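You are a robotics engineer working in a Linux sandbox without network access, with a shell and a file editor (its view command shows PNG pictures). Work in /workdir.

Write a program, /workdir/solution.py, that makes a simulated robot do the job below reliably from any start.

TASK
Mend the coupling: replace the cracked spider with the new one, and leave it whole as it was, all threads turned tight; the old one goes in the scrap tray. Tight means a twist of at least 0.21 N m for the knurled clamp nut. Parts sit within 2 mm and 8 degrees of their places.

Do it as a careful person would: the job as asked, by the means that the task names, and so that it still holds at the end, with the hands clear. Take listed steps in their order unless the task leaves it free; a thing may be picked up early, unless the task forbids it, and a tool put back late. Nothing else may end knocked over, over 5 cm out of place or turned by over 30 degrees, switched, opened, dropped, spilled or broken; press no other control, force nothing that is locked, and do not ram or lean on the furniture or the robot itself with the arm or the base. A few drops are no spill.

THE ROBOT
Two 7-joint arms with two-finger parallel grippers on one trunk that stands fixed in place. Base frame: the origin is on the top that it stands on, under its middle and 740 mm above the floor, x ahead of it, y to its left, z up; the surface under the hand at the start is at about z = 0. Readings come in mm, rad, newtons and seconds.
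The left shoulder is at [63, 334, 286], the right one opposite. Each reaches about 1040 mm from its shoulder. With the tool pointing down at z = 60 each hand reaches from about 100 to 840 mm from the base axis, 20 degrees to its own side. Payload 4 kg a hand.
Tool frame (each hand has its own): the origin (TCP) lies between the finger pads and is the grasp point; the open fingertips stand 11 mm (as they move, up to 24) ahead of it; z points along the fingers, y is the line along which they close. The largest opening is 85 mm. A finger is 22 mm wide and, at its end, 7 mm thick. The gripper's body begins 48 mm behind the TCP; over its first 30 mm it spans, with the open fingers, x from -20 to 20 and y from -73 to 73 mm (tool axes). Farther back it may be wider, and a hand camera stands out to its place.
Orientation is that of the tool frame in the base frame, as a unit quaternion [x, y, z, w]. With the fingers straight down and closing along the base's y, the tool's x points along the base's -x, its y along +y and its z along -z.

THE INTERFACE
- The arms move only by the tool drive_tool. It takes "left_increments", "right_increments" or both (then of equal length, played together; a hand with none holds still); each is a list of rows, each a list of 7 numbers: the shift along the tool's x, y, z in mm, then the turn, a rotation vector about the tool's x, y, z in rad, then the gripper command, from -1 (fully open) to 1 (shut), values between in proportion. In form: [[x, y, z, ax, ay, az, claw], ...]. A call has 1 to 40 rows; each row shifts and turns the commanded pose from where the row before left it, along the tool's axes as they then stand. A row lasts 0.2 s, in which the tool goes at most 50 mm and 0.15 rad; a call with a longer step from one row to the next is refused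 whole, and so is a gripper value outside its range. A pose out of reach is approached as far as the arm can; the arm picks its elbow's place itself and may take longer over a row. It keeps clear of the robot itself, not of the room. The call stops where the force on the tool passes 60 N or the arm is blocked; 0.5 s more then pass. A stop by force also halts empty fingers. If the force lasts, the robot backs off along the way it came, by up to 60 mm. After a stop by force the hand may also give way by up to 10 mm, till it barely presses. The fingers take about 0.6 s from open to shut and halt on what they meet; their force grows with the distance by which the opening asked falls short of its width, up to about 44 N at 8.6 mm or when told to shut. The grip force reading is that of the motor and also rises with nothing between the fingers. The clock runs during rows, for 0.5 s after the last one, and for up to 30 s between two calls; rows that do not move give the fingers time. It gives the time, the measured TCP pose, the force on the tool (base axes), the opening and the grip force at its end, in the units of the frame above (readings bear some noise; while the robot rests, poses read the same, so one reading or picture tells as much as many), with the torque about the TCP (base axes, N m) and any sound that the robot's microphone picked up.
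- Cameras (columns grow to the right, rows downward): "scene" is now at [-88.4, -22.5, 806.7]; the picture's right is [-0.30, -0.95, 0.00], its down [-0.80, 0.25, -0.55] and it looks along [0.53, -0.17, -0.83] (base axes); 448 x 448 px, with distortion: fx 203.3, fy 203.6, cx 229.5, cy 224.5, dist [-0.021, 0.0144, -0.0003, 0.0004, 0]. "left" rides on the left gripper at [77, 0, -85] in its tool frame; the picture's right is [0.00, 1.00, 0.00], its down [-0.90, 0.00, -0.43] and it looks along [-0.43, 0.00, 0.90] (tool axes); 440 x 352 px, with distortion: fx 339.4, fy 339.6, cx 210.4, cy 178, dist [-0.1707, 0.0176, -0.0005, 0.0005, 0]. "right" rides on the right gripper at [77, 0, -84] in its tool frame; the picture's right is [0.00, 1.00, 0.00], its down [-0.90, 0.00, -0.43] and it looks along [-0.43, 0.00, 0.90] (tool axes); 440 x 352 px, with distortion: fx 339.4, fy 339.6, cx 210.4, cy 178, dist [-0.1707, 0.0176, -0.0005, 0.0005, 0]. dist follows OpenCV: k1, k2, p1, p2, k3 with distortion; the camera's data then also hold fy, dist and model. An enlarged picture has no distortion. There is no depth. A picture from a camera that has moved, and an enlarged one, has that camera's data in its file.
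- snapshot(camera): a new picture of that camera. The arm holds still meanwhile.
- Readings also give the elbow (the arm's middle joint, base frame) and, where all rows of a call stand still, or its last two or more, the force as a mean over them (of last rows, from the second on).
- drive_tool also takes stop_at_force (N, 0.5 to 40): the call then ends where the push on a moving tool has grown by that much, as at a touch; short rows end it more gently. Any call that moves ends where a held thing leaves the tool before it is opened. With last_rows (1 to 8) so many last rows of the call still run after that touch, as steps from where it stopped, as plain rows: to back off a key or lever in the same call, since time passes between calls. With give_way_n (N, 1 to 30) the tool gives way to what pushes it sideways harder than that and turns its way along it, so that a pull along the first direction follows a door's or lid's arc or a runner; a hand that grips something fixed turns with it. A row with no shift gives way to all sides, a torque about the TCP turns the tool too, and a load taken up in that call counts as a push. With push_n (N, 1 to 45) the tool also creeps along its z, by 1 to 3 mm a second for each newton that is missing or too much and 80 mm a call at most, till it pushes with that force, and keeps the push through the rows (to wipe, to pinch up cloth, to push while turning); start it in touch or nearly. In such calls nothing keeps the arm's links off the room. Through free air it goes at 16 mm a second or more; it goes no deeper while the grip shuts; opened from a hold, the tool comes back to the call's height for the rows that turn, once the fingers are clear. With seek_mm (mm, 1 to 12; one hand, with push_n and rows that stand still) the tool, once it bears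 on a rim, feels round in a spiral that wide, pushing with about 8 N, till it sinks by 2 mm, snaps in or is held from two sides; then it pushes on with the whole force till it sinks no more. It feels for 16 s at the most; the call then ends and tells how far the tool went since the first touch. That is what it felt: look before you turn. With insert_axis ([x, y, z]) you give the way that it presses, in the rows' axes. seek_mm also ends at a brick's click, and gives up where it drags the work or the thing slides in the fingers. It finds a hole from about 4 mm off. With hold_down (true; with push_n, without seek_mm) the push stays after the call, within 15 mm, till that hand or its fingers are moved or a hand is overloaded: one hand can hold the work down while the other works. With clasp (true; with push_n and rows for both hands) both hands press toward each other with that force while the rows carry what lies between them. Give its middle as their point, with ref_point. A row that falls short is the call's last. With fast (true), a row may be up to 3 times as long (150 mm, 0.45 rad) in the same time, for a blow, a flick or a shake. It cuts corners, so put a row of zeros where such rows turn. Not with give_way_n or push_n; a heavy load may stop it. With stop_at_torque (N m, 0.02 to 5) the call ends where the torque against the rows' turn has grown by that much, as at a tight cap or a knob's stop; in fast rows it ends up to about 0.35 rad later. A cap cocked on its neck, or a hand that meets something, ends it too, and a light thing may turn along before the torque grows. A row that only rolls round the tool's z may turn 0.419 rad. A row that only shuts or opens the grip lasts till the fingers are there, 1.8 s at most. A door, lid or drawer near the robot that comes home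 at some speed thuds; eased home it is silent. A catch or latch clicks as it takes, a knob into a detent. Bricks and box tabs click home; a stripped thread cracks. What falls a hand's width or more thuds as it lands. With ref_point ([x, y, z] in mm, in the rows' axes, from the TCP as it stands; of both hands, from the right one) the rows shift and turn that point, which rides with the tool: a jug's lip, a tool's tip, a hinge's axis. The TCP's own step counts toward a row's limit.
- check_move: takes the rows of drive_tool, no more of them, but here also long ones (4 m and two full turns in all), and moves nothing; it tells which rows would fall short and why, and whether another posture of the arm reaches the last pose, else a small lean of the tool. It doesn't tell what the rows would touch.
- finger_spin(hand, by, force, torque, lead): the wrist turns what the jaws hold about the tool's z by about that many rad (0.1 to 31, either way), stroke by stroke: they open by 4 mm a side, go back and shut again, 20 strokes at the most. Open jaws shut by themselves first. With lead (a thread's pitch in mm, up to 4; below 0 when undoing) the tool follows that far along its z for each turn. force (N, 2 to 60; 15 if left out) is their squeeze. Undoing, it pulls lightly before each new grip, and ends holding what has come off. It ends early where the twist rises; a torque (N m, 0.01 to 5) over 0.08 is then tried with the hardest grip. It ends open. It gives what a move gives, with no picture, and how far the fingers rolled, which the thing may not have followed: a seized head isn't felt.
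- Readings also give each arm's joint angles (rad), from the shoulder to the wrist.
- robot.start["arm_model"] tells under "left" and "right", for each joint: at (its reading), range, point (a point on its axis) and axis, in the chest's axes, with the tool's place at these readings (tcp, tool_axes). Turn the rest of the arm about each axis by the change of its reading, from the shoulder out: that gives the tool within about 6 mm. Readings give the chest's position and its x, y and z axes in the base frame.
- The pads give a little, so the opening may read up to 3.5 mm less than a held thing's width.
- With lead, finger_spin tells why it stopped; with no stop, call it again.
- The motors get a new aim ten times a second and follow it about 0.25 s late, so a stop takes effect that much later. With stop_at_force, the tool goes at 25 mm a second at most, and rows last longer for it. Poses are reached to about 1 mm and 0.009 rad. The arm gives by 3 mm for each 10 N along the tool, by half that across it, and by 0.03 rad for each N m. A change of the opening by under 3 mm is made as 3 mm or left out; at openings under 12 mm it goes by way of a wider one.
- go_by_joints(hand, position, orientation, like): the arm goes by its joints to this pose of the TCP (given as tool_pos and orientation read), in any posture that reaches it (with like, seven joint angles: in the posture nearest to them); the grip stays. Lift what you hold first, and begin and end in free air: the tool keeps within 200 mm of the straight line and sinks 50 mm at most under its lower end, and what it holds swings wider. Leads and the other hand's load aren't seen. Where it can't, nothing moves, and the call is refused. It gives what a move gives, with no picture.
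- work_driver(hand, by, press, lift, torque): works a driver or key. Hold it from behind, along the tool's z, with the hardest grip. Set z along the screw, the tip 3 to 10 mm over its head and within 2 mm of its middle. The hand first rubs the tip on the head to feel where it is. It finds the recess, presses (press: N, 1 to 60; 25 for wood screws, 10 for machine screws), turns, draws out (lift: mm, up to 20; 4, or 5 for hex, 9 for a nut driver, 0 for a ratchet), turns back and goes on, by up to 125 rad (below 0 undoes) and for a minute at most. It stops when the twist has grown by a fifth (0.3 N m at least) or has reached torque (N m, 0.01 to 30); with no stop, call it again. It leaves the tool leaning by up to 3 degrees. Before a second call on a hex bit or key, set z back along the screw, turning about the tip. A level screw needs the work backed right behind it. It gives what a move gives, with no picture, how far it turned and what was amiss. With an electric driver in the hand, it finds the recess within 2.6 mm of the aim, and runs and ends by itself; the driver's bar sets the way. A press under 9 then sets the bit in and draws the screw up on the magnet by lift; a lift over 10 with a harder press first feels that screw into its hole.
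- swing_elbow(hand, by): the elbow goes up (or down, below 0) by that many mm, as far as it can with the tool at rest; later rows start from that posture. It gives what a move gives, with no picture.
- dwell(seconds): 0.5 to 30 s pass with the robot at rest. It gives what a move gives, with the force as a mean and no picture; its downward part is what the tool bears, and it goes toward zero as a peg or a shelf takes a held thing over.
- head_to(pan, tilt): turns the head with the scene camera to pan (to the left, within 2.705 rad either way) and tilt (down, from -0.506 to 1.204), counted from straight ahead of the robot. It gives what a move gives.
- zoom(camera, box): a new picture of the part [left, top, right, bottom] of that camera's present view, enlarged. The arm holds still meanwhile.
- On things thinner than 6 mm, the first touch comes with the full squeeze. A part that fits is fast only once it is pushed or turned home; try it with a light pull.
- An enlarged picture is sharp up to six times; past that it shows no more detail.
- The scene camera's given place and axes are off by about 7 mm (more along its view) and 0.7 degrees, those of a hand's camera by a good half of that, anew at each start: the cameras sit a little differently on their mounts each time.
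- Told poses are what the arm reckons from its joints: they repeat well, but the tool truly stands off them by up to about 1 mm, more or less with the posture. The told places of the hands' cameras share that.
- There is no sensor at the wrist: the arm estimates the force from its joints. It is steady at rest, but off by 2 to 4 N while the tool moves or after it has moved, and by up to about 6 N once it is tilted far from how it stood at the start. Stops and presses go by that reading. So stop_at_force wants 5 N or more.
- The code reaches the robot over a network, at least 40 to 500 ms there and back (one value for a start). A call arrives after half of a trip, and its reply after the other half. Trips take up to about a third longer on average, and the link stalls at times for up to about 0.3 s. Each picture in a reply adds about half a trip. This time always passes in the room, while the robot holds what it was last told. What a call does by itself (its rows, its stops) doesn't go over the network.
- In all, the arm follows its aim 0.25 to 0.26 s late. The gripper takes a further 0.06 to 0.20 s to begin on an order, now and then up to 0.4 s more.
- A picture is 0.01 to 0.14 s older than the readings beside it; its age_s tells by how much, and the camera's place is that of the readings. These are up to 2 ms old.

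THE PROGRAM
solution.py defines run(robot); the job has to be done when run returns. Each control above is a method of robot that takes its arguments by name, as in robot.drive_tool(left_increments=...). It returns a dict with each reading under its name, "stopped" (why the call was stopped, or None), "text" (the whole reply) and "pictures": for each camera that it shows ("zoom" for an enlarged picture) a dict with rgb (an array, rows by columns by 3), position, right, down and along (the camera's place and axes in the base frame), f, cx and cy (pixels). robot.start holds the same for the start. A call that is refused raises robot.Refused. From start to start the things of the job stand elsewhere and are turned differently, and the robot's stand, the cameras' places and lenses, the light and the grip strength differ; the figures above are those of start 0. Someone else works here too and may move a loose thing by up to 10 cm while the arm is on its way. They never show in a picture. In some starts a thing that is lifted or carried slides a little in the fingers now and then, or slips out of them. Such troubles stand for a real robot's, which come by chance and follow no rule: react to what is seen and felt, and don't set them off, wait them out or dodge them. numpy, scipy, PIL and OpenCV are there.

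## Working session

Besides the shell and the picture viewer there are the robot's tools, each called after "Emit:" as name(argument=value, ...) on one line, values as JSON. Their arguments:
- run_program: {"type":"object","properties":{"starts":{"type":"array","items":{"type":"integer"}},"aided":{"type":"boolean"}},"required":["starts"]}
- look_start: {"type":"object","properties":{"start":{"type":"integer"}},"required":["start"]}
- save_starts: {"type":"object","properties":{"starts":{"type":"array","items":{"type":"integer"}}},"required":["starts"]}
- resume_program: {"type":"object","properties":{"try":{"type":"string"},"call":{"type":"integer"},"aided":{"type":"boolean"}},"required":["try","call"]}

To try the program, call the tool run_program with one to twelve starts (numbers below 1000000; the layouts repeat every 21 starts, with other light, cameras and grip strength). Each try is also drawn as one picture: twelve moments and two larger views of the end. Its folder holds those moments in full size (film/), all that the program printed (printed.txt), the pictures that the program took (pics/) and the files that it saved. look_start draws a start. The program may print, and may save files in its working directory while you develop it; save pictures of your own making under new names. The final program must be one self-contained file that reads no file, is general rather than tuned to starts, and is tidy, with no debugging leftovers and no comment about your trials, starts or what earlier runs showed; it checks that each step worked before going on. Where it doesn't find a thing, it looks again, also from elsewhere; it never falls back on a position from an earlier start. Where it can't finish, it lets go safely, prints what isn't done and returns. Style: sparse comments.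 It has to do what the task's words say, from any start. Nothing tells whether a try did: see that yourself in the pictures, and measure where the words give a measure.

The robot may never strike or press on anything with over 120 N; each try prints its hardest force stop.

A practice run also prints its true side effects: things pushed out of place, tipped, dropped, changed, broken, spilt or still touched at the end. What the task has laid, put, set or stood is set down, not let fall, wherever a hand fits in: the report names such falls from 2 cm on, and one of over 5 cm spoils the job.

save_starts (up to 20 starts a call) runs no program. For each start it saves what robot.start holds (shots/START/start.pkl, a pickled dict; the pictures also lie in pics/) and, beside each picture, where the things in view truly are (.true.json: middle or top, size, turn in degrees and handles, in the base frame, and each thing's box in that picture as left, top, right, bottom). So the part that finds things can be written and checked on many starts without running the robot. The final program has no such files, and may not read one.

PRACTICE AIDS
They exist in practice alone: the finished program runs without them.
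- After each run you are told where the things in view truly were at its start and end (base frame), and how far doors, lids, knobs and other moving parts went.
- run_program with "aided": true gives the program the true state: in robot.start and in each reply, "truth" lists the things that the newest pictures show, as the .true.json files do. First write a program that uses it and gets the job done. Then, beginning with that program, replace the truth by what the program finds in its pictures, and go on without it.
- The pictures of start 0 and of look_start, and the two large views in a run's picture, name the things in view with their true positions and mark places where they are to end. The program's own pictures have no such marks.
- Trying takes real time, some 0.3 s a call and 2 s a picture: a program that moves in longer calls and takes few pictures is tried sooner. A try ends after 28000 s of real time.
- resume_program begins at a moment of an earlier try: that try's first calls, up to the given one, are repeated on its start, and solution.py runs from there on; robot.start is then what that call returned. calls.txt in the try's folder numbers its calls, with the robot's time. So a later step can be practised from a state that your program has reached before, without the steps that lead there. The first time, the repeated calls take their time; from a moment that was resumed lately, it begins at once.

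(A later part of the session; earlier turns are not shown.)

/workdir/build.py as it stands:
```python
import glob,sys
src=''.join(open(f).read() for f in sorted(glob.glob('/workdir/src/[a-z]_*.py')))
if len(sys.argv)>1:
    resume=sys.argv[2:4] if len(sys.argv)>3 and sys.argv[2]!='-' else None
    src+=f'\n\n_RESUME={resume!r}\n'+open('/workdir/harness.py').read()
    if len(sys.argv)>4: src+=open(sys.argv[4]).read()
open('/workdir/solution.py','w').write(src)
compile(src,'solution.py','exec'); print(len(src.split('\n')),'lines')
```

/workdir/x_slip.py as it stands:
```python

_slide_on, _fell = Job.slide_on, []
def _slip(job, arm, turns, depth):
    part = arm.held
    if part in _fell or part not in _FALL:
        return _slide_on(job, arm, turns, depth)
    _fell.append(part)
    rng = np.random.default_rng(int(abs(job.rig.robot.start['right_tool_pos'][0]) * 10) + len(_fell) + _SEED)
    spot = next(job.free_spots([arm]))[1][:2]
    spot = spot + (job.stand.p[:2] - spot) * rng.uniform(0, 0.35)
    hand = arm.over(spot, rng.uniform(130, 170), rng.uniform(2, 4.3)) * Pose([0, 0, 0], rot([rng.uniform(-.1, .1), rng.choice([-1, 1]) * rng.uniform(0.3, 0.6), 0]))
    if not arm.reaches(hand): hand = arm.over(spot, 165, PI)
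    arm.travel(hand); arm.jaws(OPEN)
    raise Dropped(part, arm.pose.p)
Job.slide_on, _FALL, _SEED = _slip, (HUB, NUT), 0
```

```bash
cd /workdir && cat src/f_handling.py src/g_job.py
```

```text
# ---------------------------------------------------------------- taking and setting down

ARM_TURNS = np.arange(6) * PI / 3
ANY_TURNS = np.arange(24) * PI / 12
# The hand leans about the line along which the fingers close; below 0 the camera is underneath.
LEANS = (-0.61, -0.48, -0.35, -0.2, 0.0, 0.2, 0.35, 0.5, 0.62)
LEAN_RANGE = (-0.61, 0.96)
SPARE = 18.0


def leaning(angle):
    return Pose(np.zeros(3), rot([0, angle, 0]))


def band_for(part, lean):
    return part.bands[0 if abs(lean) < PI / 2 else -1]


def grip_on(part, turn=0.0, lean=0.0):
    """The hand's pose in the frame of the part that it holds."""
    width, middle, least = band_for(part, lean)
    tip = Pose.flat((0, 0), middle, turn) * leaning(lean) * Pose.flat((0, 0), -8)
    if abs(lean) < PI / 2:
        tip = tip.raised(max(0.0, least + 11 * abs(np.sin(lean)) - tip.p[2]))
    return tip * Pose.flat((0, 0), finger_reach(width))


def fingertips(hand, opening):
    return hand.map(hand_balls(opening)[:4, :3])


def clear_of(ground, hand, width):
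    """How far the hand has to rise for its fingertips to stay off the ground."""
    return max(0.0, ground + 5.5 - fingertips(hand, width)[:, 2].min())


def grasps(part, pose):
    """Yields the ways to grip a part as it lies: the turn and lean against the part, and the hand's pose."""
    up = pose.R[2]
    level_turn = np.arctan2(up[1], up[0]) if 0.15 < pose.tilt < PI - 0.15 else 0.0
    for turn in ARM_TURNS + PI / 2 if part in (OLD, NEW) else ANY_TURNS + level_turn:
        across, along = up[:2] @ unit(turn + PI / 2), up[:2] @ unit(turn)
        upright = np.arctan2(along, up[2])
        leans = [wrap(upright + lean) for lean in LEANS if abs(upright + lean) > 0.12] + [0.0] * int(pose.tilt < 0.62)
        for lean in leans if abs(across) < 0.45 else []:
            yield turn, lean, pose * grip_on(part, turn, lean)


class Handling(Bench):
    def best_grasp(self, part, taker, view, failed):
        """The arm, the hand's pose and the width to grip. A square grip is best, or else one that can right the part."""
        pose, options = self.known[part], []
        mounted = self.on_mandrel(pose)
        for turn, lean, hand in grasps(part, pose):
            width = band_for(part, lean)[0]
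            rise = clear_of(part.foot(pose), hand, width)
            hand = hand.raised(rise)
            cost = 25 * (lean != 0) + 150 * abs(lean - np.clip(lean, *LEAN_RANGE)) + 2 * rise
            cost += 90 * abs(hand.R[2, 1])
            cost += 70 * sum(apart(hand.p, other.p) < 20 and abs(hand.R[:, 1] @ other.R[:, 1]) > 0.93 for other in failed)
            if part is HUB and lean == 0:
                cost += 7 * abs(wrap(SCREW_AT - turn - PI))
                cost += 80 * (not self.fitter.reaches(self.seat(HUB) * grip_on(HUB, turn), 0.3))
            if mounted:
                cost += 200 * (lean != 0)
            elif view:
                lanes = [(x, side * (width / 2 + y), -finger_reach(width + SPARE))
                         for x in (-12, 0, 12) for side in (-1, 1) for y in (3, 8, 13, 19)]
                cost += 300 * footing(view, part, pose, hand.map(np.array(lanes)))
            for arm in self.arms:
                strain = self.strain(arm, hand, width + SPARE, at_stand=mounted, but=part)
                options.append((cost + strain + 45 * (arm is not taker), arm, hand, width))
        choice = self.choose(options, 55)
        if not choice:
            del self.known[part]
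            raise Trouble(f"the {part.name} lies out of reach")
        return choice

    def look_for_screw(self, arm):
        """Looks at the three places where the hub's set screw may be, last at the one that is hardest to see."""
        def roll_for(hub):
            return (hub.yaw + SCREW_AT + PI - arm.bearing(hub.p)) % (2 * PI)

        for hub in sorted(map(self.known[HUB].turned, ARM_TURNS[::2]), key=lambda hub: abs(roll_for(hub) - PI)):
            self.known[HUB] = hub
            if self.face(arm, hub.p, 115, roll=roll_for(hub)):
                view = self.sight(arm, HUB)
                if HUB not in self.known or screw_bearing(view, self.known[HUB]) is not None:
                    return

    def close_in(self, arm, part, hand, width):
        """Goes down round a part and grips it, or else comes up again."""
        pose = self.known[part]
        arm.line(hand.raised(pose.map(part.points)[:, 2].max() + 12 - fingertips(hand, width)[:, 2].min()))
        arm.feel(hand, step=4.0)
        if arm.pose.p[2] < hand.p[2] + 3.5 and arm.take(part, arm.pose.inverse() * pose, width):
            return True
        arm.jaws(max(arm.width + 8, width + SPARE) if not arm.opening else arm.opening)
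        arm.line(hand.raised(55))
        return False

    def pick(self, part, taker):
        """Lifts a part, with that hand if it can. The fingers go down only once a last look finds it as expected."""
        failed, view, screw_sought = [], None, part is not HUB or part in self.stack
        for _ in range(9):
            for arm in self.arms:
                if arm.twisted:
                    arm.untwist()
            if part in self.stack:
                self.known[part] = self.seat(part)
            elif part not in self.known:
                view = self.find(part)
            expected = self.known[part]
            arm, hand, width = self.best_grasp(part, taker, view, failed)
            self.use(arm)
            arm.jaws(width + SPARE)
            arm.travel(hand.raised(55))
            if part not in self.stack:
                view = self.sight(arm, part)
            elif not self.sight_stand(arm):
                continue
            pose = self.known.get(part)
            if pose is None or not close_to(pose, expected, 3.5, 0.2):
                continue
            if not screw_sought and pose.tilt < 0.1 and screw_bearing(view, pose) is None:
                self.look_for_screw(arm)
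                screw_sought = True
            elif self.close_in(arm, part, pose * expected.inverse() * hand, width):
                self.lift(arm)
                return arm
            else:
                failed.append(hand)
        raise Trouble(f"the {part.name} could not be taken")

    def lift(self, arm):
        part, pose = arm.held, arm.pose * arm.grip
        self.known.pop(part, None)
        self.hints[part] = pose.p
        was_on = part in self.stack
        if was_on:
            self.stack.remove(part)
        if not self.on_mandrel(pose):
            arm.line(arm.aim.raised(30), 15.0)
        elif arm.feel(arm.aim.raised(max(2.0, STUD_TOP + 5 - pose.p[2])), step=5.0, force=14.0):
            arm.feel(arm.aim.raised(pose.p[2] - (arm.pose * arm.grip).p[2]))
            arm.jaws(part.width + SPARE)
            self.stack += [part] * was_on
            raise Trouble(f"the {part.name} does not lift off")
        arm.line(arm.aim.at_least(TRAVEL))

    def fetch(self, part, taker):
        """Gets a part into that hand, upright and square to the fingers, by way of a free spot if need be."""
        for _ in range(7):
            arm = self.pick(part, taker)
            if arm is taker and arm.grip.tilt < 0.15:
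                return
            self.set_aside(arm, taker)
        raise Trouble(f"the {part.name} does not sit right in the fingers")

    def free_spots(self, arms):
        """Yields places on the work top with room for a part, each with what speaks against it."""
        xy = self.top.plan.xy
        things = [(at, radius + 35) for at, radius in BODY] + [(at, 68) for at in [self.stand.p] + self.top.posts]
        things += [(pose.p, 62 if shape is TRAY else shape.radius + 8) for shape, pose in self.known.items()]
        gaps = [np.linalg.norm(xy - at[:2], axis=2) - radius for at, radius in things]
        room = np.min([self.top.room, xy[..., 0] - 60] + gaps, 0)
        cost = 62 - np.minimum(room, 62) + 60 * (room < 32) + 0.05 * np.linalg.norm(xy - self.stand.p[:2], axis=2)
        for arm in self.arms:
            far = np.linalg.norm(xy - arm.shoulder[:2], axis=2)
            cost += 100 * ((far < 280) | (far > 650)) if arm in arms else 0.3 * np.maximum(0, 260 - far)
        for _ in range(10):
            best = np.unravel_index(cost.argmin(), cost.shape)
            yield 3 * cost[best], np.r_[xy[best], 0]
            cost[np.linalg.norm(xy - xy[best], axis=2) < 45] = np.inf

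    def ways_down(self, arm, spots, cost):
        """Yields poses of the hand that lay the held part down: upright, or else on its side for a new grip."""
        part, grip = arm.held, arm.grip
        square = np.arctan2(-grip.R[0, 2], grip.R[2, 2])
        rights = abs(square - np.clip(square, *LEAN_RANGE)) < 0.55
        best = square if rights else square - np.sign(square) * part.side
        for lean in np.unique(np.clip(np.r_[best + np.array([0, -0.15, 0.15, -0.3]), 0.5, 0], *LEAN_RANGE)):
            miss = abs(lean - best)
            falls_back = miss > (0.55 if rights else 0.08 if part is HUB else 0.32)
            for turn, (drawback, spot) in product(ANY_TURNS, spots):
                tipped = rot(UP * turn) @ grip.R.T @ leaning(lean - square).R @ grip.R
                hand = part.resting(tipped, spot, spot[2]) * grip.inverse()
                hand = hand.raised(clear_of(spot[2] - 1.5, hand, arm.span))
                total = drawback + 200 * miss + 400 * falls_back + self.strain(arm, hand, arm.span + 12) + cost(hand)
                if not rights and total < np.inf:
                    next_grip = Pose(hand.p + UP * 8, hand.R) * leaning(LEAN_RANGE[0] - lean)
                    total += min(150, self.strain(arm, next_grip, arm.span + SPARE))
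                yield total, arm, hand, spot

    def set_down(self, arm, spots, cost):
        """Lowers the held part onto one of the spots. Gives that spot if something is in the way there."""
        part = arm.held
        for measured in range(4):
            choice = self.choose(self.ways_down(arm, spots, cost), 40)
            if not choice:
                raise Trouble(f"the {part.name} cannot be set down")
            _, hand, spot = choice
            if measured and close_to(arm.aim, hand.raised(40), 15, 0.35):
                break
            arm.travel(hand.raised(40))
            self.sight_grip(arm)
            spots = [(drawback - 30 * (other is spot), other) for drawback, other in spots]
        arm.line(hand.raised(28))
        touched = arm.feel(hand.raised(7), step=5.0) or arm.feel(hand.raised(-8))
        if not touched or arm.pose.p[2] > hand.p[2] + 6:
            arm.line(hand.raised(40))
            return spot
        self.known[part] = hand * arm.grip
        self.hints[part] = self.known[part].p
        arm.jaws(arm.span + 12)
        arm.line(arm.aim.raised(60))
        return None

    def set_aside(self, arm, taker=None):
        def crowding(hand):
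            return 2 * max(0, 20 - self.top.room_at(fingertips(hand, arm.span + 12)).min())

        spots = list(self.free_spots({arm, taker or arm}))
        while spots:
            taken = self.set_down(arm, spots, crowding)
            if taken is None:
                return
            spots = [(drawback, spot) for drawback, spot in spots if spot is not taken]
        raise Trouble("there is no free spot on the work top")

    def slide_on(self, arm, turns, depth):
        """Lowers the held part over the mandrel, till its foot is at that depth."""
        part, hover = arm.held, STUD_TOP + 10 - depth

        def hand_for(turn):
            if part is HUB and NEW in self.known:
                turn += wrap(self.known[NEW].yaw - self.seat(NEW).yaw, PI / 3)
            return Pose.flat(self.stand.p, depth, self.seat(part).yaw + turn) * arm.grip.inverse()

        for _ in range(5):
            choice = self.choose([(self.strain(arm, hand_for(turn), part.width + SPARE, at_stand=True), arm,
                                   hand_for(turn), turn) for turn in turns], hover)
            if not choice:
                break
            turn = choice[2]
            arm.travel(hand_for(turn).raised(hover + 5) * Pose.flat((35, 0), 0))
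            self.sight_grip(arm)
            if arm.grip.tilt > 0.15:
                break
            if not self.sight_stand(arm):
                continue
            hand = hand_for(turn)
            arm.line(hand.raised(hover))
            arm.line(hand.raised(hover - 5))
            for twist in (0.0, 0.06, -0.06):
                goal = hand.turned(twist)
                if twist:
                    arm.drive(straight(arm.aim, goal.raised(arm.pose.p[2] - hand.p[2] + 2.5)))
                arm.feel(goal.raised(-6))
                short = arm.pose.p[2] - hand.p[2]
                if short < 2.0:
                    return
                if depth + short > 80:
                    break
            arm.feel(hand.raised(hover), step=5.0, force=14.0)
        raise Trouble(f"the {part.name} does not go onto the coupling")


# ---------------------------------------------------------------- the job

TIGHT = 0.21
NUT_GRIP = grip_on(NUT)


class Job(Handling):
    def grip_nut(self, arm, foot, roll):
        """Takes a new grip on the nut, whose foot is at that height."""
        hand = arm.over(self.stand.p, foot + NUT_GRIP.p[2], roll)
        arm.jaws(NUT.width + 13)
        if arm.aim.p[2] > hand.p[2] + 10:
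            arm.line(hand.raised(22))
            if arm.feel(hand, step=4.0) and arm.pose.p[2] > hand.p[2] + 3:
                raise Trouble("the fingers do not get round the nut")
        else:
            arm.move(arm.rolling(roll - arm.roll(arm.aim), 0.38))
            arm.line(hand)
        if not arm.take(NUT, NUT_GRIP.inverse(), NUT.width):
            raise Trouble("the fingers missed the nut")

    def stroke(self, arm, roll, **options):
        """Turns the nut to that roll of the hand. Gives how far it rose by that, and whether the turn was stopped."""
        start = arm.roll(arm.aim)
        arm.drive([arm.aim.raised(np.sign(roll - start))])
        stopped = arm.drive(arm.rolling(roll - start), **options)
        return (arm.roll(arm.aim) - start) * PITCH / (2 * PI), bool(stopped)

    def nut_holds(self, arm):
        """A light pull tells whether the nut is on its thread."""
        before = arm.pose.p[2]
        arm.drive([arm.aim.raised(2.5)])
        if arm.pose.p[2] > before + 1.2:
            return False
        arm.drive([arm.aim.raised(-2.5)])
        return True

    def unscrew(self):
        arm = self.fitter
        self.use(arm)
        self.visit_stand(arm, ROLLS[0])
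        foot = self.known[NUT].p[2]
        for _ in range(16):
            self.grip_nut(arm, min(foot, NUT_FREE), ROLLS[0])
            foot += self.stroke(arm, ROLLS[1])[0]
            if not self.nut_holds(arm):
                self.lift(arm)
                return arm
        raise Trouble("the nut does not come off")

    def find_lost(self, part):
        if part not in self.stack and part not in self.known:
            self.find(part)
        if part is NUT and part not in self.stack and self.on_mandrel(self.known[NUT]):
            self.stack.append(NUT)

    def take_off(self, part):
        self.find_lost(part)
        if part is NUT and part in self.stack:
            self.set_aside(self.unscrew())
        elif part in self.stack or apart(self.known[part].p, self.stand.p) < 100:
            self.set_aside(self.pick(part, self.fitter))

    def scrap_old_spider(self):
        if TRAY not in self.hints:
            self.find_tray(None)
        arm = self.arm_for(self.hints[TRAY], 26)
        self.fetch(OLD, arm)
        tray = self.find_tray(arm)
        self.set_down(arm, [(0, tray.p + UP * 4)], lambda hand: 40 * abs(np.cos(hand.yaw - tray.yaw)))
        if arm.held:
            raise Trouble("the cracked spider does not get into the tray")
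        view = self.sight(arm, OLD)
        pose = self.known.get(OLD)
        if pose is None or pose.p[2] > 12 or is_yellow(view.colours(pose.map(ring(34, 0, 24)[:, :3]))).mean() < 0.4:
            raise Trouble("the cracked spider does not lie in the tray")

    def put_on(self, part):
        arm = self.fitter
        self.fetch(part, arm)
        self.slide_on(arm, ARM_TURNS if part is NEW else [0.0], part.seat)
        arm.jaws(part.width + SPARE)
        self.check_seat(arm, part)

    def check_seat(self, arm, part):
        """Looks whether the part sits in its place; if not, it counts as loose."""
        self.known[part], self.hints[part] = self.seat(part), self.stand.p
        self.face(arm, self.stand.p, 150)
        self.sight(arm, part)
        pose = self.known.get(part)
        if pose is None or pose.p[2] > part.seat + 3 or not close_to(pose, self.seat(part), 6, 0.11):
            raise Trouble(f"the {part.name} does not sit right")
        self.stack.append(part)

    def twist(self, arm, count):
        """The twist after each of some short turns; a single reading is too unsteady."""
        readings = []
        for _ in range(count):
            arm.drive(arm.rolling(-0.06))
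            readings.append(arm.read("ft_torque")[2])
        return readings

    def is_tight(self, arm):
        """Turns the nut finger tight, and compares the twist with what the empty hand reads."""
        loaded = np.mean(self.twist(arm, 14)[4:])
        arm.jaws(NUT.width + 13)
        return loaded > 0.08 and loaded - np.mean(self.twist(arm, 8)) > TIGHT + 0.02

    def start_thread(self, arm):
        self.fetch(NUT, arm)
        self.slide_on(arm, ANY_TURNS, NUT_FREE)
        self.stack.append(NUT)
        foot = NUT_FREE
        for _ in range(3):
            self.grip_nut(arm, foot, ROLLS[1])
            rise, _ = self.stroke(arm, ROLLS[0])
            if self.nut_holds(arm):
                return foot + rise
            arm.feel(arm.aim.raised(-6))
        self.lift(arm)
        raise Trouble("the nut does not take on its thread")

    def screw_on(self):
        arm = self.fitter
        self.find_lost(NUT)
        if NUT in self.stack:
            self.use(arm)
            self.visit_stand(arm, ROLLS[1])
            foot = self.known[NUT].p[2]
        else:
            foot = self.start_thread(arm)
        stiff = False
        for _ in range(20):
            self.grip_nut(arm, max(foot, NUT.seat), ROLLS[1])
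            if not stiff and foot > NUT.seat - 0.6:
                rise, stiff = self.stroke(arm, ROLLS[0], stop_at_torque=0.25)
                foot += rise
            elif self.is_tight(arm):
                return self.check_nut(arm)
            else:
                foot, stiff = max(foot - 0.15, NUT.seat), False
        raise Trouble("the nut does not get tight")

    def check_nut(self, arm):
        """Two views give the nut's height. A nut that is tight but stands high comes off again."""
        views = []
        for roll in (4.4, 1.8):
            self.face(arm, self.stand.p, 150, roll=roll)
            views.append(arm.photo(self.stand.p + UP * 105, 36))
        nut, _ = surest(fit(views, NUT, self.seat(NUT).raised(rise), UPRIGHT) for rise in (0, 3, 6))
        if nut.p[2] > NUT.seat + 1.2:
            self.set_aside(self.unscrew())
            raise Trouble("the nut jams before it is down")

    def recover(self, trouble):
        """Brings the hands up after a mishap, and sets aside what they still hold."""
        if isinstance(trouble, Dropped):
            self.hints[trouble.part] = trouble.place
        for arm in self.arms:
            if arm.held in self.stack or not arm.held and not arm.opening:
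                arm.jaws(max(arm.width, NUT.width) + 14)
            if arm.aim.p[2] < TRAVEL - 1:
                arm.feel(arm.aim.at_least(TRAVEL), step=5.0, force=14.0)
            if isinstance(trouble, Stuck) and arm is trouble.arm:
                arm.untwist()
            if arm.held:
                self.set_aside(arm)

    def attempt(self, step, *arguments):
        trouble = None
        for _ in range(8):
            try:
                if trouble:
                    self.recover(trouble)
                return step(*arguments)
            except Trouble as error:
                trouble = error
                print(f"Trouble: {error}.")
        raise trouble

    def let_go(self):
        """Lowers whatever is still held till it rests on something, and takes the hands away."""
        for arm in self.arms:
            if arm.held and arm.held not in self.stack:
                arm.feel(arm.aim.raised(15 - arm.aim.p[2]), step=3.0)
            arm.jaws(max(arm.width + 14, arm.opening))
            arm.line(arm.aim.at_least(TRAVEL))
        self.park()


def run(robot):
    job = Job(robot)
    steps = [("find the coupling", job.survey),
             ("take off the nut", job.take_off, NUT),
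             ("take off the hub", job.take_off, HUB),
             ("put the cracked spider in the scrap tray", job.scrap_old_spider),
             ("fit the new spider", job.put_on, NEW),
             ("fit the hub", job.put_on, HUB),
             ("tighten the nut", job.screw_on)]
    try:
        while steps:
            job.attempt(*steps[0][1:])
            steps.pop(0)
        print("The coupling is mended.")
    except Trouble:
        print("Not done: " + "; ".join(name for name, *_ in steps) + ".")
    try:
        job.attempt(job.let_go)
    except Trouble:
        print("The hands could not be taken away.")
```

```bash
cd /workdir && cat harness.py && cat replay.py && python3 build.py dev - - x_slip.py
```

```text
import pickle as _pickle, traceback as _tb, gzip as _gzip
_run = run
class _Rec:
    def __init__(s, robot):
        s.robot, s.Refused, s.start, s.old = robot, robot.Refused, robot.start, []
        if _RESUME:
            log = _pickle.load(_gzip.open(f'/workdir/runs/{_RESUME[0]}/rec.pkl.gz'))
            s.start, s.old = log[0][2], log[1:int(_RESUME[1]) + 1]
        s.log = [('start', {}, s.start)]
    def __getattr__(s, name):
        def call(**k):
            if s.old:
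                was, k0, r = s.old.pop(0)
                assert was == name, (len(s.log), was, name)
                k = k0
            else:
                try:
                    r = getattr(s.robot, name)(**k)
                except s.Refused as e:
                    s.log.append((name, k, {'refused': str(e)}))
                    raise
            s.log.append((name, k, r))
            return r
        return call
def run(robot):
    rec = _Rec(robot)
    try:
        _run(rec)
    except Exception:
        print(_tb.format_exc()[-700:])
    finally:
        _pickle.dump(rec.log, _gzip.open('rec.pkl.gz', 'wb', compresslevel=1))
        print('calls', len(rec.log) - 1, 'clock', rec.log[-1][2].get('clock'))
"""replay.py RUN [cur] [from] [to]: trace a recorded run, with its own code or (cur) the current one."""
import sys,gzip,pickle,glob,functools,time
import numpy as np
np.set_printoptions(precision=1,suppress=True,linewidth=200)
def load_log(run): return pickle.load(gzip.open(f'/workdir/runs/{run}/rec.pkl.gz'))
class End(BaseException): pass
def code(run,cur):
    if cur: return ''.join(open(f).read() for f in sorted(glob.glob('/workdir/src/[a-z]_*.py')))
    t=open(f'/workdir/runs/{run}/solution.py').read()
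    return t.split('\n_RESUME=')[0]+(t.split(".get('clock'))\n")[1] if '_RESUME=' in t else '')
def replay(run,cur=False,lo=0,hi=10**9,calls=False,hook=None,quiet=False):
    log=load_log(run); G={'__name__':'sol'}; exec(compile(code(run,cur),'sol','exec'),G)
    class Robot:
        class Refused(Exception): pass
        start=log[0][2]; n=0
        def __getattr__(s,name):
            def call(**k):
                Robot.n+=1
                if Robot.n>=len(log) or Robot.n>hi: raise End('end')
                was,k0,r=log[Robot.n]
                if was!=name: raise End(f'diverged at {Robot.n}: {was} vs {name}')
                if 'refused' in r: raise Robot.Refused(r['refused'])
                if name=='check_move' and 'short' in r['text']: say('    check: '+r['text'][:170])
                if name=='drive_tool':
                    key=[x for x in k0 if 'incre' in x][0]; h=key.split('_')[0]
                    if key not in k or abs(len(k[key])-len(k0[key]))>2: raise End(f'diverged at {Robot.n}: rows')
                    if calls or r['stopped'] and 'force on the tool changed' not in r['stopped'] or 'short' in r['text']:
                        a=np.array(k0[key]); ex=[l for l in r['text'].split('\n') if not l.startswith(('clock','left_','right_','chest','head','stopped','left joints','right joints'))]
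                        say(f"    {h[0]} n{len(a)} d{a[:,:3].sum(0)} r{a[:,5].sum():.2f} -> {np.array(r[h+'_tool_pos'])} F{np.array(r[h+'_force'])} T{r[h+'_ft_torque'][2]} w{r[h+'_width']} {(r['stopped'] or '')[:75]} {str(ex)[:120] if ex else ''}")
                return r
            return call
    def say(t):
        if lo<=Robot.n and not quiet: print(f"{Robot.n:3d} {log[min(Robot.n,len(log)-1)][2].get('clock',0) or 0:5.0f}",t)
    Pose=G['Pose']
    def f(x):
        if isinstance(x,Pose): return f"{x.p} y{np.degrees(x.yaw):.1f} t{np.degrees(x.tilt):.1f}"
        if isinstance(x,(G['Shape'],)): return x.name
        if isinstance(x,G['Arm']): return x.side
        if isinstance(x,(float,np.floating)): return f'{x:.2f}'
        if isinstance(x,(tuple,list)): return '('+', '.join(f(y) for y in x[:(14 if len(x) and isinstance(x[0],float) else 3)])+')'
        if isinstance(x,np.ndarray): return str(x) if x.size<5 else '[..]'
        if isinstance(x,(bool,np.bool_,int,str)) or x is None: return str(x)
        return '_'
    names={'nut':'clamp nut','hub':'upper coupling hub','new spider':'new spider','cracked spider':'cracked spider','stand':'coupling stand','lower hub':'coupling stand','scrap tray':'scrap tray'}
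    def true(shape):
        for t in log[Robot.n][2].get('truth',[]):
            if names.get(shape.name,'?') in t['name']: return f" TRUE {t.get('centre')} y{t['yaw']} t{t.get('tilt')}"
        return ''
    depth=[0]
    def trace_fn(name):
        fn=G[name]
        def w(*a,**k):
            depth[0]+=1
            try: r=fn(*a,**k)
            finally: depth[0]-=1
            if not depth[0]:
                sh=[x for x in a if isinstance(x,G['Shape'])]
                say(f"  {name} {sh[0].name if sh else ''} -> {f(r)}{true(sh[0]) if sh else ''}")
                if hook: hook(G,Robot.n,name,a,r,log)
            return r
        G[name]=w
    for n in ('refine','locate','rated','fit_camera','refine_held','measure','sightings'):
        if n in G: trace_fn(n)
    skip={'on_mandrel','is_lookalike','grip_nut','stroke','find_lost','seat','clearance','strain','arm_for','overview','guesses','search','park','use','face','nut_holds','__init__','work','attempt','choose','ways_down','free_spots','leads','locate'}
    def trace_m(cls,name):
        fn=getattr(cls,name)
        def w(s,*a,**k):
            if name in ('best_grasp','free_spot','twist','is_tight'):
                r=fn(s,*a,**k); say(f"  {name} -> {f(r)}"); return r
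            if not name.startswith('sight'): say(f"{name} {' '.join(f(x) for x in a)}")
            try: r=fn(s,*a,**k)
            except G['Trouble'] as e:
                if not getattr(e,'told',0): say(f"!!! TROUBLE in {name}: {e}"); e.told=1
                raise
            if name=='sight_grip': say(f"  grip {f(a[0].grip)}")
            if name=='survey': say(f"  stand {f(s.stand)} hub_turn {np.degrees(s.hub_turn):.0f} head {s.head_error} back {s.top.back}")
            G['_job']=s
            return r
        setattr(cls,name,w)
    for c in ('Bench','Handling','Job'):
        if c in G:
            for n,v in list(vars(G[c]).items()):
                if callable(v) and n not in skip and not isinstance(v,staticmethod): trace_m(G[c],n)
    try: G['run'](Robot())
    except End as e:
        if not quiet: print(e)
    return G,log
if __name__=='__main__':
    a=sys.argv[1:]; n=[int(x) for x in a[1:] if x.isdigit()]
    replay(a[0],'cur' in a,*(n or [0]),calls='calls' in a)
1678 lines
```

Emit:
run_program(starts=[15,25,39,18,10,34,26,14,22,29], aided=true)

```text
start 15: the program ran to its end; ended at 1018 s after 510 calls; force stops 0; side effects: none; picture: runs/015_start15/film.png
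truly, at the start (base frame, mm): coupling stand middle [300.0, -156.0, 52.0], turned -98.0 degrees; new spider middle [158.0, -310.0, 16.0], turned -167.0 degrees; upper coupling hub middle [300.0, -156.0, 74.0], turned -38.0 degrees; knurled clamp nut middle [300.0, -156.0, 100.0], turned -98.0 degrees; scrap top [440.0, -365.0, 4.0], turned -90.0 degrees; scrap tray middle [440.0, -365.0, 13.0], turned -90.0 degrees; coupling leaflet middle [613.0, -273.0, 133.0], turned -89.0 degrees; parts board middle [253.0, -396.0, 10.0], turned -89.0 degrees; limiter leaflet middle [609.0, 185.0, 133.0], turned -90.0 degrees; limiter stand middle [320.0, 60.0, 40.0], turned -90.0 degrees; pressure plate middle [425.0, 220.0, 27.0], turned -55.0 degrees; plate sprocket middle [335.0, 220.0, 27.0], turned -90.0 degrees
truly, at the end (base frame, mm): coupling stand middle [300.0, -156.0, 52.0], turned -98.0 degrees; new spider middle [158.0, -310.0, 16.0], turned -167.0 degrees; upper coupling hub middle [431.0, -126.0, 18.0], turned -44.0 degrees; knurled clamp nut middle [188.0, -81.0, 9.0], turned 69.0 degrees; cracked spider middle [442.0, -366.0, 12.0], turned 180.0 degrees; scrap top [440.0, -365.0, 4.0], turned -90.0 degrees; scrap tray middle [440.0, -365.0, 13.0], turned -90.0 degrees; parts board middle [253.0, -396.0, 10.0], turned -89.0 degrees; friction lining middle [335.0, 310.0, 26.0], turned -90.0 degrees; knurled adjusting nut middle [425.0, 310.0, 20.0], turned -90.0 degrees; wooden mallet middle [530.0, 485.0, 30.0], turned -2.0 degrees; bronze centre bush middle [245.0, 310.0, 27.0], turned -90.0 degrees; parts board middle [335.0, 265.0, 14.0], turned -90.0 degrees; coupling leaflet middle [613.0, -273.0, 133.0], turned -89.0 degrees; pressure plate middle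 [425.0, 220.0, 27.0], turned -55.0 degrees; plate sprocket middle [335.0, 220.0, 27.0], turned -90.0 degrees
Trouble: the new spider is not to be seen.
Trouble: the new spider is not to be seen.
Trouble: the new spider is not to be seen.
Trouble: the new spider is not to be seen.
Trouble: the new spider is not to be seen.
Trouble: the new spider is not to be seen.
Trouble: the new spider is not to be seen.
Trouble: the new spider is not to be seen.
Not done: fit the new spider; fit the hub; tighten the nut.
calls 510 clock 1017.8

start 25: the program ran to its end; ended at 872 s after 470 calls; force stops 0; side effects: none; picture: runs/015_start25/film.png
truly, at the start (base frame, mm): coupling stand middle [371.0, -155.0, 52.0], turned -115.0 degrees; new spider middle [209.0, -443.0, 20.0], turned -88.0 degrees; upper coupling hub middle [371.0, -155.0, 74.0], turned -55.0 degrees; knurled clamp nut middle [371.0, -155.0, 100.0], turned -115.0 degrees; scrap top [440.0, -365.0, 4.0], turned -90.0 degrees; limiter leaflet middle [609.0, 185.0, 133.0], turned -90.0 degrees; coupling leaflet middle [612.0, -288.0, 133.0], turned -89.0 degrees; limiter stand middle [320.0, 60.0, 40.0], turned -90.0 degrees; pressure plate middle [425.0, 220.0, 27.0], turned -55.0 degrees; parts board middle [259.0, -412.0, 10.0], turned -77.0 degrees; scrap tray middle [440.0, -365.0, 13.0], turned -90.0 degrees; plate sprocket middle [335.0, 220.0, 27.0], turned -90.0 degrees
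truly, at the end (base frame, mm): coupling stand middle [371.0, -155.0, 52.0], turned -114.0 degrees; new spider middle [372.0, -155.0, 62.0], turned -54.0 degrees; upper coupling hub middle [372.0, -155.0, 74.0], turned -54.0 degrees; knurled clamp nut middle [371.0, -155.0, 100.0], turned 161.0 degrees; cracked spider middle [442.0, -367.0, 12.0], turned 180.0 degrees; scrap top [440.0, -365.0, 4.0], turned -90.0 degrees; scrap tray middle [440.0, -365.0, 13.0], turned -90.0 degrees; parts board middle [259.0, -412.0, 10.0], turned -77.0 degrees; friction lining middle [340.0, 305.0, 26.0], turned -92.0 degrees; knurled adjusting nut middle [430.0, 302.0, 20.0], turned -92.0 degrees; wooden mallet middle [530.0, 485.0, 30.0], turned -2.0 degrees; bronze centre bush middle [250.0, 308.0, 27.0], turned -92.0 degrees; coupling leaflet middle [612.0, -288.0, 133.0], turned -89.0 degrees; parts board middle [338.0, 260.0, 14.0], turned -92.0 degrees; plate sprocket middle [337.0, 215.0, 27.0], turned -92.0 degrees; pressure plate middle [426.0, 212.0, 27.0], turned -57.0 degrees
Trouble: the hub slipped out of the fingers.
Trouble: the nut slipped out of the fingers.
The coupling is mended.
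calls 470 clock 872.1

start 39: the program ran to its end; ended at 1021 s after 460 calls; force stops 0; side effects: none; picture: runs/015_start39/film.png
truly, at the start (base frame, mm): coupling stand middle [186.0, 110.0, 52.0], turned -102.0 degrees; new spider middle [236.0, -134.0, 17.0], turned 79.0 degrees; upper coupling hub middle [186.0, 110.0, 74.0], turned -42.0 degrees; knurled clamp nut middle [186.0, 110.0, 100.0], turned -102.0 degrees; scrap top [335.0, 107.0, 4.0], turned 90.0 degrees; limiter leaflet middle [559.0, 435.0, 133.0], turned -90.0 degrees; coupling leaflet middle [543.0, -80.0, 133.0], turned -93.0 degrees; pressure plate middle [375.0, 470.0, 27.0], turned -55.0 degrees; limiter stand middle [270.0, 310.0, 40.0], turned -90.0 degrees; parts board middle [322.0, -162.0, 10.0], turned -98.0 degrees; plate sprocket middle [285.0, 470.0, 27.0], turned -90.0 degrees; scrap tray middle [335.0, 107.0, 13.0], turned 90.0 degrees; knurled adjusting nut middle [375.0, 560.0, 20.0], turned -90.0 degrees; parts board middle [285.0, 515.0, 14.0], turned -90.0 degrees; friction lining middle [285.0, 560.0, 26.0], turned -90.0 degrees
truly, at the end (base frame, mm): coupling stand middle [186.0, 110.0, 52.0], turned -102.0 degrees; new spider middle [187.0, 110.0, 62.0], turned 77.0 degrees; upper coupling hub middle [186.0, 110.0, 74.0], turned -43.0 degrees; knurled clamp nut middle [186.0, 110.0, 100.0], turned -68.0 degrees; cracked spider middle [336.0, 106.0, 12.0], turned -180.0 degrees; scrap top [335.0, 107.0, 4.0], turned 90.0 degrees; pressure plate middle [375.0, 470.0, 27.0], turned -55.0 degrees; limiter leaflet middle [559.0, 435.0, 133.0], turned -90.0 degrees; knurled adjusting nut middle [375.0, 560.0, 20.0], turned -90.0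 degrees; plate sprocket middle [285.0, 470.0, 27.0], turned -90.0 degrees; friction lining middle [285.0, 560.0, 26.0], turned -90.0 degrees; parts board middle [285.0, 515.0, 14.0], turned -90.0 degrees; limiter stand middle [270.0, 310.0, 40.0], turned -90.0 degrees; wooden mallet middle [480.0, 735.0, 30.0], turned -2.0 degrees
Trouble: the hub slipped out of the fingers.
Trouble: the nut slipped out of the fingers.
The coupling is mended.
calls 460 clock 1020.5

start 18: the program ran to its end; ended at 1342 s after 618 calls; force stops 0; side effects: none; picture: runs/015_start18/film.png
truly, at the start (base frame, mm): coupling stand middle [186.0, 110.0, 52.0], turned -102.0 degrees; new spider middle [236.0, -134.0, 17.0], turned 79.0 degrees; upper coupling hub middle [186.0, 110.0, 74.0], turned -42.0 degrees; knurled clamp nut middle [186.0, 110.0, 100.0], turned -102.0 degrees; cracked spider middle [186.0, 110.0, 62.0], turned -102.0 degrees; scrap top [335.0, 107.0, 4.0], turned 90.0 degrees; coupling leaflet middle [543.0, -80.0, 133.0], turned -93.0 degrees; parts board middle [322.0, -162.0, 10.0], turned -98.0 degrees; scrap tray middle [335.0, 107.0, 13.0], turned 90.0 degrees; limiter stand middle [270.0, 310.0, 40.0], turned -90.0 degrees; limiter leaflet middle [559.0, 435.0, 133.0], turned -90.0 degrees; plate sprocket middle [285.0, 470.0, 27.0], turned -90.0 degrees; pressure plate middle [375.0, 470.0, 27.0], turned -55.0 degrees
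truly, at the end (base frame, mm): coupling stand middle [186.0, 110.0, 52.0], turned -102.0 degrees; new spider middle [186.0, 111.0, 62.0], turned 138.0 degrees; upper coupling hub middle [186.0, 110.0, 74.0], turned -42.0 degrees; knurled clamp nut middle [186.0, 110.0, 100.0], turned 90.0 degrees; cracked spider middle [338.0, 106.0, 12.0], turned -120.0 degrees; scrap top [335.0, 107.0, 4.0], turned 89.0 degrees; pressure plate middle [375.0, 470.0, 27.0], turned -55.0 degrees; limiter leaflet middle [559.0, 435.0, 133.0], turned -90.0 degrees; knurled adjusting nut middle [375.0, 560.0, 20.0], turned -90.0 degrees; plate sprocket middle [285.0, 470.0, 27.0], turned -90.0 degrees; friction lining middle [285.0, 560.0, 26.0], turned -90.0 degrees; parts board middle [285.0, 515.0, 14.0], turned -90.0 degrees; friction lining middle [195.0, 470.0, 26.0], turned -90.0 degrees; limiter stand middle [270.0, 310.0, 40.0], turned -90.0 degrees; wooden mallet middle [480.0, 735.0, 30.0], turned -2.0 degrees
Trouble: the hub slipped out of the fingers.
Trouble: the hub slipped out of the fingers.
Trouble: the nut slipped out of the fingers.
The coupling is mended.
calls 618 clock 1341.9

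start 10: the program ran to its end; ended at 3651 s after 1119 calls; force stops 0; side effects: none; picture: runs/015_start10/film.png
truly, at the start (base frame, mm): coupling stand middle [347.0, 98.0, 52.0], turned -115.0 degrees; new spider middle [352.0, -166.0, 20.0], turned -39.0 degrees; upper coupling hub middle [347.0, 98.0, 74.0], turned -55.0 degrees; knurled clamp nut middle [347.0, 98.0, 100.0], turned -115.0 degrees; cracked spider middle [347.0, 98.0, 62.0], turned -115.0 degrees; scrap top [172.0, 86.0, 4.0], turned -105.0 degrees; coupling leaflet middle [552.0, -51.0, 133.0], turned -93.0 degrees; parts board middle [346.0, -137.0, 10.0], turned -90.0 degrees; limiter stand middle [270.0, 310.0, 40.0], turned -90.0 degrees; limiter leaflet middle [559.0, 435.0, 133.0], turned -90.0 degrees; pressure plate middle [375.0, 470.0, 27.0], turned -55.0 degrees; scrap tray middle [172.0, 86.0, 13.0], turned -105.0 degrees; plate sprocket middle [285.0, 470.0, 27.0], turned -90.0 degrees
truly, at the end (base frame, mm): coupling stand middle [347.0, 98.0, 52.0], turned -115.0 degrees; new spider middle [347.0, 98.0, 62.0], turned 5.0 degrees; upper coupling hub middle [551.0, 199.0, 21.0], turned -8.0 degrees; knurled clamp nut middle [197.0, -60.0, 9.0], turned 35.0 degrees; cracked spider middle [173.0, 88.0, 12.0], turned -15.0 degrees; scrap top [172.0, 86.0, 4.0], turned -105.0 degrees; pressure plate middle [375.0, 470.0, 27.0], turned -55.0 degrees; knurled adjusting nut middle [375.0, 560.0, 20.0], turned -90.0 degrees; plate sprocket middle [285.0, 470.0, 27.0], turned -90.0 degrees; friction lining middle [285.0, 560.0, 26.0], turned -90.0 degrees; parts board middle [285.0, 515.0, 14.0], turned -90.0 degrees; limiter leaflet middle [597.0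, 406.0, 133.0], turned -90.0 degrees; friction lining middle [195.0, 470.0, 26.0], turned -90.0 degrees; bronze centre bush middle [195.0, 560.0, 27.0], turned -90.0 degrees; limiter stand middle [270.0, 310.0, 40.0], turned -90.0 degrees; wooden mallet middle [480.0, 735.0, 30.0], turned -2.0 degrees
Trouble: the hub slipped out of the fingers.
Trouble: the hub lies out of reach.
Trouble: the hub is not to be seen.
Trouble: the hub is not to be seen.
Trouble: the hub is not to be seen.
Trouble: the hub is not to be seen.
Trouble: the hub is not to be seen.
Trouble: the hub is not to be seen.
Not done: fit the hub; tighten the nut.
calls 1119 clock 3651.2

start 34: the program ran to its end; ended at 770 s after 433 calls; force stops 0; side effects: none; picture: runs/015_start34/film.png
truly, at the start (base frame, mm): coupling stand middle [404.0, -124.0, 52.0], turned -97.0 degrees; new spider middle [330.0, -321.0, 20.0], turned 135.0 degrees; upper coupling hub middle [404.0, -124.0, 74.0], turned -37.0 degrees; knurled clamp nut middle [404.0, -124.0, 100.0], turned -97.0 degrees; cracked spider middle [404.0, -124.0, 62.0], turned -97.0 degrees; scrap top [440.0, -365.0, 4.0], turned -90.0 degrees; coupling leaflet middle [610.0, -289.0, 133.0], turned -90.0 degrees; limiter stand middle [320.0, 60.0, 40.0], turned -90.0 degrees; scrap tray middle [440.0, -365.0, 13.0], turned -90.0 degrees; limiter leaflet middle [609.0, 185.0, 133.0], turned -90.0 degrees; pressure plate middle [425.0, 220.0, 27.0], turned -55.0 degrees; plate sprocket middle [335.0, 220.0, 27.0], turned -90.0 degrees; parts board middle [246.0, -352.0, 10.0], turned -117.0 degrees; friction lining middle [245.0, 220.0, 26.0], turned -90.0 degrees; parts board middle [335.0, 265.0, 14.0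], turned -90.0 degrees
truly, at the end (base frame, mm): coupling stand middle [404.0, -124.0, 52.0], turned -97.0 degrees; new spider middle [404.0, -125.0, 62.0], turned 143.0 degrees; upper coupling hub middle [404.0, -124.0, 74.0], turned -37.0 degrees; knurled clamp nut middle [404.0, -124.0, 100.0], turned 121.0 degrees; cracked spider middle [442.0, -366.0, 12.0], turned -180.0 degrees; scrap top [440.0, -365.0, 4.0], turned -90.0 degrees; scrap tray middle [440.0, -365.0, 13.0], turned -90.0 degrees; friction lining middle [335.0, 310.0, 26.0], turned -90.0 degrees; knurled adjusting nut middle [425.0, 310.0, 20.0], turned -90.0 degrees; wooden mallet middle [530.0, 485.0, 30.0], turned -2.0 degrees; lid middle [650.0, 710.0, 153.0], turned -78.0 degrees; parts board middle [246.0, -352.0, 10.0], turned -117.0 degrees; bronze centre bush middle [245.0, 310.0, 27.0], turned -90.0 degrees; coupling leaflet middle [610.0, -289.0, 133.0], turned -90.0 degrees; parts board middle [335.0, 265.0, 14.0], turned -90.0 degrees; pressure plate middle [425.0, 220.0, 27.0], turned -55.0 degrees
Trouble: the hub slipped out of the fingers.
Trouble: the hub slipped out of the fingers.
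Trouble: the nut slipped out of the fingers.
The coupling is mended.
calls 433 clock 769.7

start 26: the program ran to its end; ended at 1013 s after 653 calls; force stops 0; side effects: none; picture: runs/015_start26/film.png
truly, at the start (base frame, mm): coupling stand middle [351.0, -157.0, 52.0], turned -152.0 degrees; new spider middle [169.0, -347.0, 20.0], turned -109.0 degrees; upper coupling hub middle [351.0, -157.0, 74.0], turned -92.0 degrees; knurled clamp nut middle [351.0, -157.0, 100.0], turned -152.0 degrees; scrap top [440.0, -365.0, 4.0], turned -90.0 degrees; coupling leaflet middle [609.0, -285.0, 133.0], turned -90.0 degrees; limiter leaflet middle [609.0, 185.0, 133.0], turned -90.0 degrees; scrap tray middle [440.0, -365.0, 13.0], turned -90.0 degrees; limiter stand middle [320.0, 60.0, 40.0], turned -90.0 degrees; pressure plate middle [425.0, 220.0, 27.0], turned -55.0 degrees; parts board middle [247.0, -403.0, 10.0], turned -91.0 degrees; plate sprocket middle [335.0, 220.0, 27.0], turned -90.0 degrees
truly, at the end (base frame, mm): coupling stand middle [351.0, -157.0, 52.0], turned -152.0 degrees; new spider middle [351.0, -157.0, 62.0], turned -34.0 degrees; upper coupling hub middle [351.0, -157.0, 74.0], turned -93.0 degrees; knurled clamp nut middle [351.0, -157.0, 100.0], turned 21.0 degrees; cracked spider middle [442.0, -365.0, 12.0], turned 120.0 degrees; scrap top [440.0, -365.0, 4.0], turned -90.0 degrees; scrap tray middle [440.0, -365.0, 13.0], turned -90.0 degrees; friction lining middle [335.0, 310.0, 26.0], turned -90.0 degrees; parts board middle [247.0, -403.0, 10.0], turned -91.0 degrees; knurled adjusting nut middle [425.0, 310.0, 20.0], turned -90.0 degrees; wooden mallet middle [530.0, 485.0, 30.0], turned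 -2.0 degrees; lid middle [650.0, 710.0, 153.0], turned -78.0 degrees; bronze centre bush middle [245.0, 310.0, 27.0], turned -90.0 degrees; coupling leaflet middle [609.0, -285.0, 133.0], turned -90.0 degrees; parts board middle [335.0, 265.0, 14.0], turned -90.0 degrees; pressure plate middle [425.0, 220.0, 27.0], turned -55.0 degrees
Trouble: the cracked spider slipped out of the fingers.
Trouble: the new spider slipped out of the fingers.
Trouble: the hub slipped out of the fingers.
Trouble: the hub slipped out of the fingers.
Trouble: the nut slipped out of the fingers.
The coupling is mended.
calls 653 clock 1013.1

start 14: the program ran to its end; ended at 3062 s after 974 calls; force stops 0; side effects: none; picture: runs/015_start14/film.png
truly, at the start (base frame, mm): coupling stand middle [125.0, -142.0, 52.0], turned -149.0 degrees; new spider middle [354.0, -155.0, 8.0], turned -122.0 degrees; upper coupling hub middle [125.0, -142.0, 74.0], turned -89.0 degrees; knurled clamp nut middle [125.0, -142.0, 100.0], turned -149.0 degrees; scrap top [390.0, -365.0, 4.0], turned -90.0 degrees; limiter leaflet middle [559.0, 185.0, 133.0], turned -90.0 degrees; coupling leaflet middle [564.0, -277.0, 133.0], turned -90.0 degrees; scrap tray middle [390.0, -365.0, 13.0], turned -90.0 degrees; limiter stand middle [270.0, 60.0, 40.0], turned -90.0 degrees; pressure plate middle [375.0, 220.0, 27.0], turned -55.0 degrees; parts board middle [225.0, -365.0, 10.0], turned -90.0 degrees; plate sprocket middle [285.0, 220.0, 27.0], turned -90.0 degrees
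truly, at the end (base frame, mm): coupling stand middle [125.0, -142.0, 52.0], turned -149.0 degrees; new spider middle [126.0, -143.0, 62.0], turned -150.0 degrees; upper coupling hub middle [379.0, -59.0, 26.0], turned 89.0 degrees; knurled clamp nut middle [257.0, -80.0, 9.0], turned -28.0 degrees; cracked spider middle [393.0, -367.0, 12.0], turned 180.0 degrees; scrap top [391.0, -367.0, 4.0], turned -90.0 degrees; wooden mallet middle [480.0, 485.0, 30.0], turned -2.0 degrees; scrap tray middle [391.0, -367.0, 13.0], turned -90.0 degrees; knurled adjusting nut middle [375.0, 310.0, 20.0], turned -90.0 degrees; friction lining middle [285.0, 310.0, 26.0], turned -90.0 degrees; coupling leaflet middle [564.0, -277.0, 133.0], turned -90.0 degrees; parts board middle [225.0, -366.0, 10.0], turned -90.0 degrees; bronze centre bush middle [195.0, 310.0, 27.0], turned -90.0 degrees; parts board middle [285.0, 265.0, 14.0], turned -90.0 degrees; pressure plate middle [375.0, 220.0, 27.0], turned -55.0 degrees; plate sprocket middle [285.0, 220.0, 27.0], turned -90.0 degrees
Trouble: the hub slipped out of the fingers.
Trouble: the hub slipped out of the fingers.
Trouble: the hub could not be taken.
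Trouble: the hub could not be taken.
Trouble: the hub could not be taken.
Trouble: the hub could not be taken.
Trouble: the hub could not be taken.
Trouble: the hub could not be taken.
Not done: fit the hub; tighten the nut.
calls 974 clock 3061.5

start 22: the program ran to its end; ended at 759 s after 442 calls; force stops 0; side effects: none; picture: runs/015_start22/film.png
truly, at the start (base frame, mm): coupling stand middle [245.0, -145.0, 52.0], turned -143.0 degrees; new spider middle [268.0, -331.0, 20.0], turned -171.0 degrees; upper coupling hub middle [245.0, -145.0, 74.0], turned -83.0 degrees; knurled clamp nut middle [245.0, -145.0, 100.0], turned -143.0 degrees; cracked spider middle [245.0, -145.0, 62.0], turned -143.0 degrees; scrap top [440.0, -365.0, 4.0], turned -90.0 degrees; coupling leaflet middle [609.0, -343.0, 133.0], turned -91.0 degrees; limiter stand middle [320.0, 60.0, 40.0], turned -90.0 degrees; scrap tray middle [440.0, -365.0, 13.0], turned -90.0 degrees; plate sprocket middle [335.0, 220.0, 27.0], turned -90.0 degrees; pressure plate middle [425.0, 220.0, 27.0], turned -55.0 degrees; limiter leaflet middle [609.0, 185.0, 133.0], turned -90.0 degrees; parts board middle [254.0, -361.0, 10.0], turned -103.0 degrees; friction lining middle [245.0, 220.0, 26.0], turned -90.0 degrees
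truly, at the end (base frame, mm): coupling stand middle [245.0, -145.0, 52.0], turned -143.0 degrees; new spider middle [245.0, -144.0, 62.0], turned -142.0 degrees; upper coupling hub middle [245.0, -145.0, 74.0], turned -82.0 degrees; knurled clamp nut middle [245.0, -145.0, 100.0], turned 13.0 degrees; cracked spider middle [443.0, -365.0, 12.0], turned -180.0 degrees; scrap top [440.0, -365.0, 4.0], turned -90.0 degrees; scrap tray middle [440.0, -365.0, 13.0], turned -90.0 degrees; friction lining middle [335.0, 310.0, 26.0], turned -90.0 degrees; knurled adjusting nut middle [425.0, 310.0, 20.0], turned -90.0 degrees; coupling leaflet middle [609.0, -343.0, 133.0], turned -91.0 degrees; wooden mallet middle [530.0, 485.0, 30.0], turned -2.0 degrees; parts board middle [254.0, -361.0, 10.0], turned -103.0 degrees; bronze centre bush middle [245.0, 310.0, 27.0], turned -90.0 degrees; parts board middle [335.0, 265.0, 14.0], turned -90.0 degrees; pressure plate middle [425.0, 220.0, 27.0], turned -55.0 degrees; plate sprocket middle [335.0, 220.0, 27.0], turned -90.0 degrees
Trouble: the hub slipped out of the fingers.
Trouble: the nut slipped out of the fingers.
Trouble: the nut slipped out of the fingers.
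The coupling is mended.
calls 442 clock 758.7

start 29: the program ran to its end; ended at 678 s after 382 calls; force stops 0; side effects: none; picture: runs/015_start29/film.png
truly, at the start (base frame, mm): coupling stand middle [191.0, 16.0, 52.0], turned -133.0 degrees; new spider middle [345.0, 45.0, 8.0], turned 12.0 degrees; upper coupling hub middle [191.0, 16.0, 74.0], turned -73.0 degrees; knurled clamp nut middle [191.0, 16.0, 100.0], turned -133.0 degrees; cracked spider middle [191.0, 16.0, 62.0], turned -133.0 degrees; scrap top [390.0, -215.0, 4.0], turned -90.0 degrees; coupling leaflet middle [559.0, -135.0, 133.0], turned -90.0 degrees; scrap tray middle [390.0, -215.0, 13.0], turned -90.0 degrees; limiter stand middle [270.0, 210.0, 40.0], turned -90.0 degrees; limiter leaflet middle [559.0, 335.0, 133.0], turned -90.0 degrees; parts board middle [225.0, -215.0, 10.0], turned -90.0 degrees; pressure plate middle [375.0, 370.0, 27.0], turned -55.0 degrees; plate sprocket middle [285.0, 370.0, 27.0], turned -90.0 degrees; friction lining middle [195.0, 370.0, 26.0], turned -90.0 degrees
truly, at the end (base frame, mm): coupling stand middle [191.0, 16.0, 52.0], turned -133.0 degrees; new spider middle [192.0, 16.0, 62.0], turned 46.0 degrees; upper coupling hub middle [191.0, 16.0, 74.0], turned -74.0 degrees; knurled clamp nut middle [191.0, 16.0, 100.0], turned 29.0 degrees; cracked spider middle [391.0, -217.0, 12.0], turned -120.0 degrees; scrap top [390.0, -215.0, 4.0], turned -90.0 degrees; knurled adjusting nut middle [375.0, 460.0, 20.0], turned -90.0 degrees; friction lining middle [285.0, 460.0, 26.0], turned -90.0 degrees; pressure plate middle [375.0, 370.0, 27.0], turned -55.0 degrees; plate sprocket middle [285.0, 370.0,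 27.0], turned -90.0 degrees; limiter leaflet middle [559.0, 335.0, 133.0], turned -90.0 degrees; parts board middle [285.0, 415.0, 14.0], turned -90.0 degrees; wooden mallet middle [480.0, 635.0, 30.0], turned -2.0 degrees; friction lining middle [195.0, 370.0, 26.0], turned -90.0 degrees; scrap tray middle [390.0, -215.0, 13.0], turned -90.0 degrees; limiter stand middle [270.0, 210.0, 40.0], turned -90.0 degrees
Trouble: the hub slipped out of the fingers.
Trouble: the nut slipped out of the fingers.
The coupling is mended.
calls 382 clock 678.3
```

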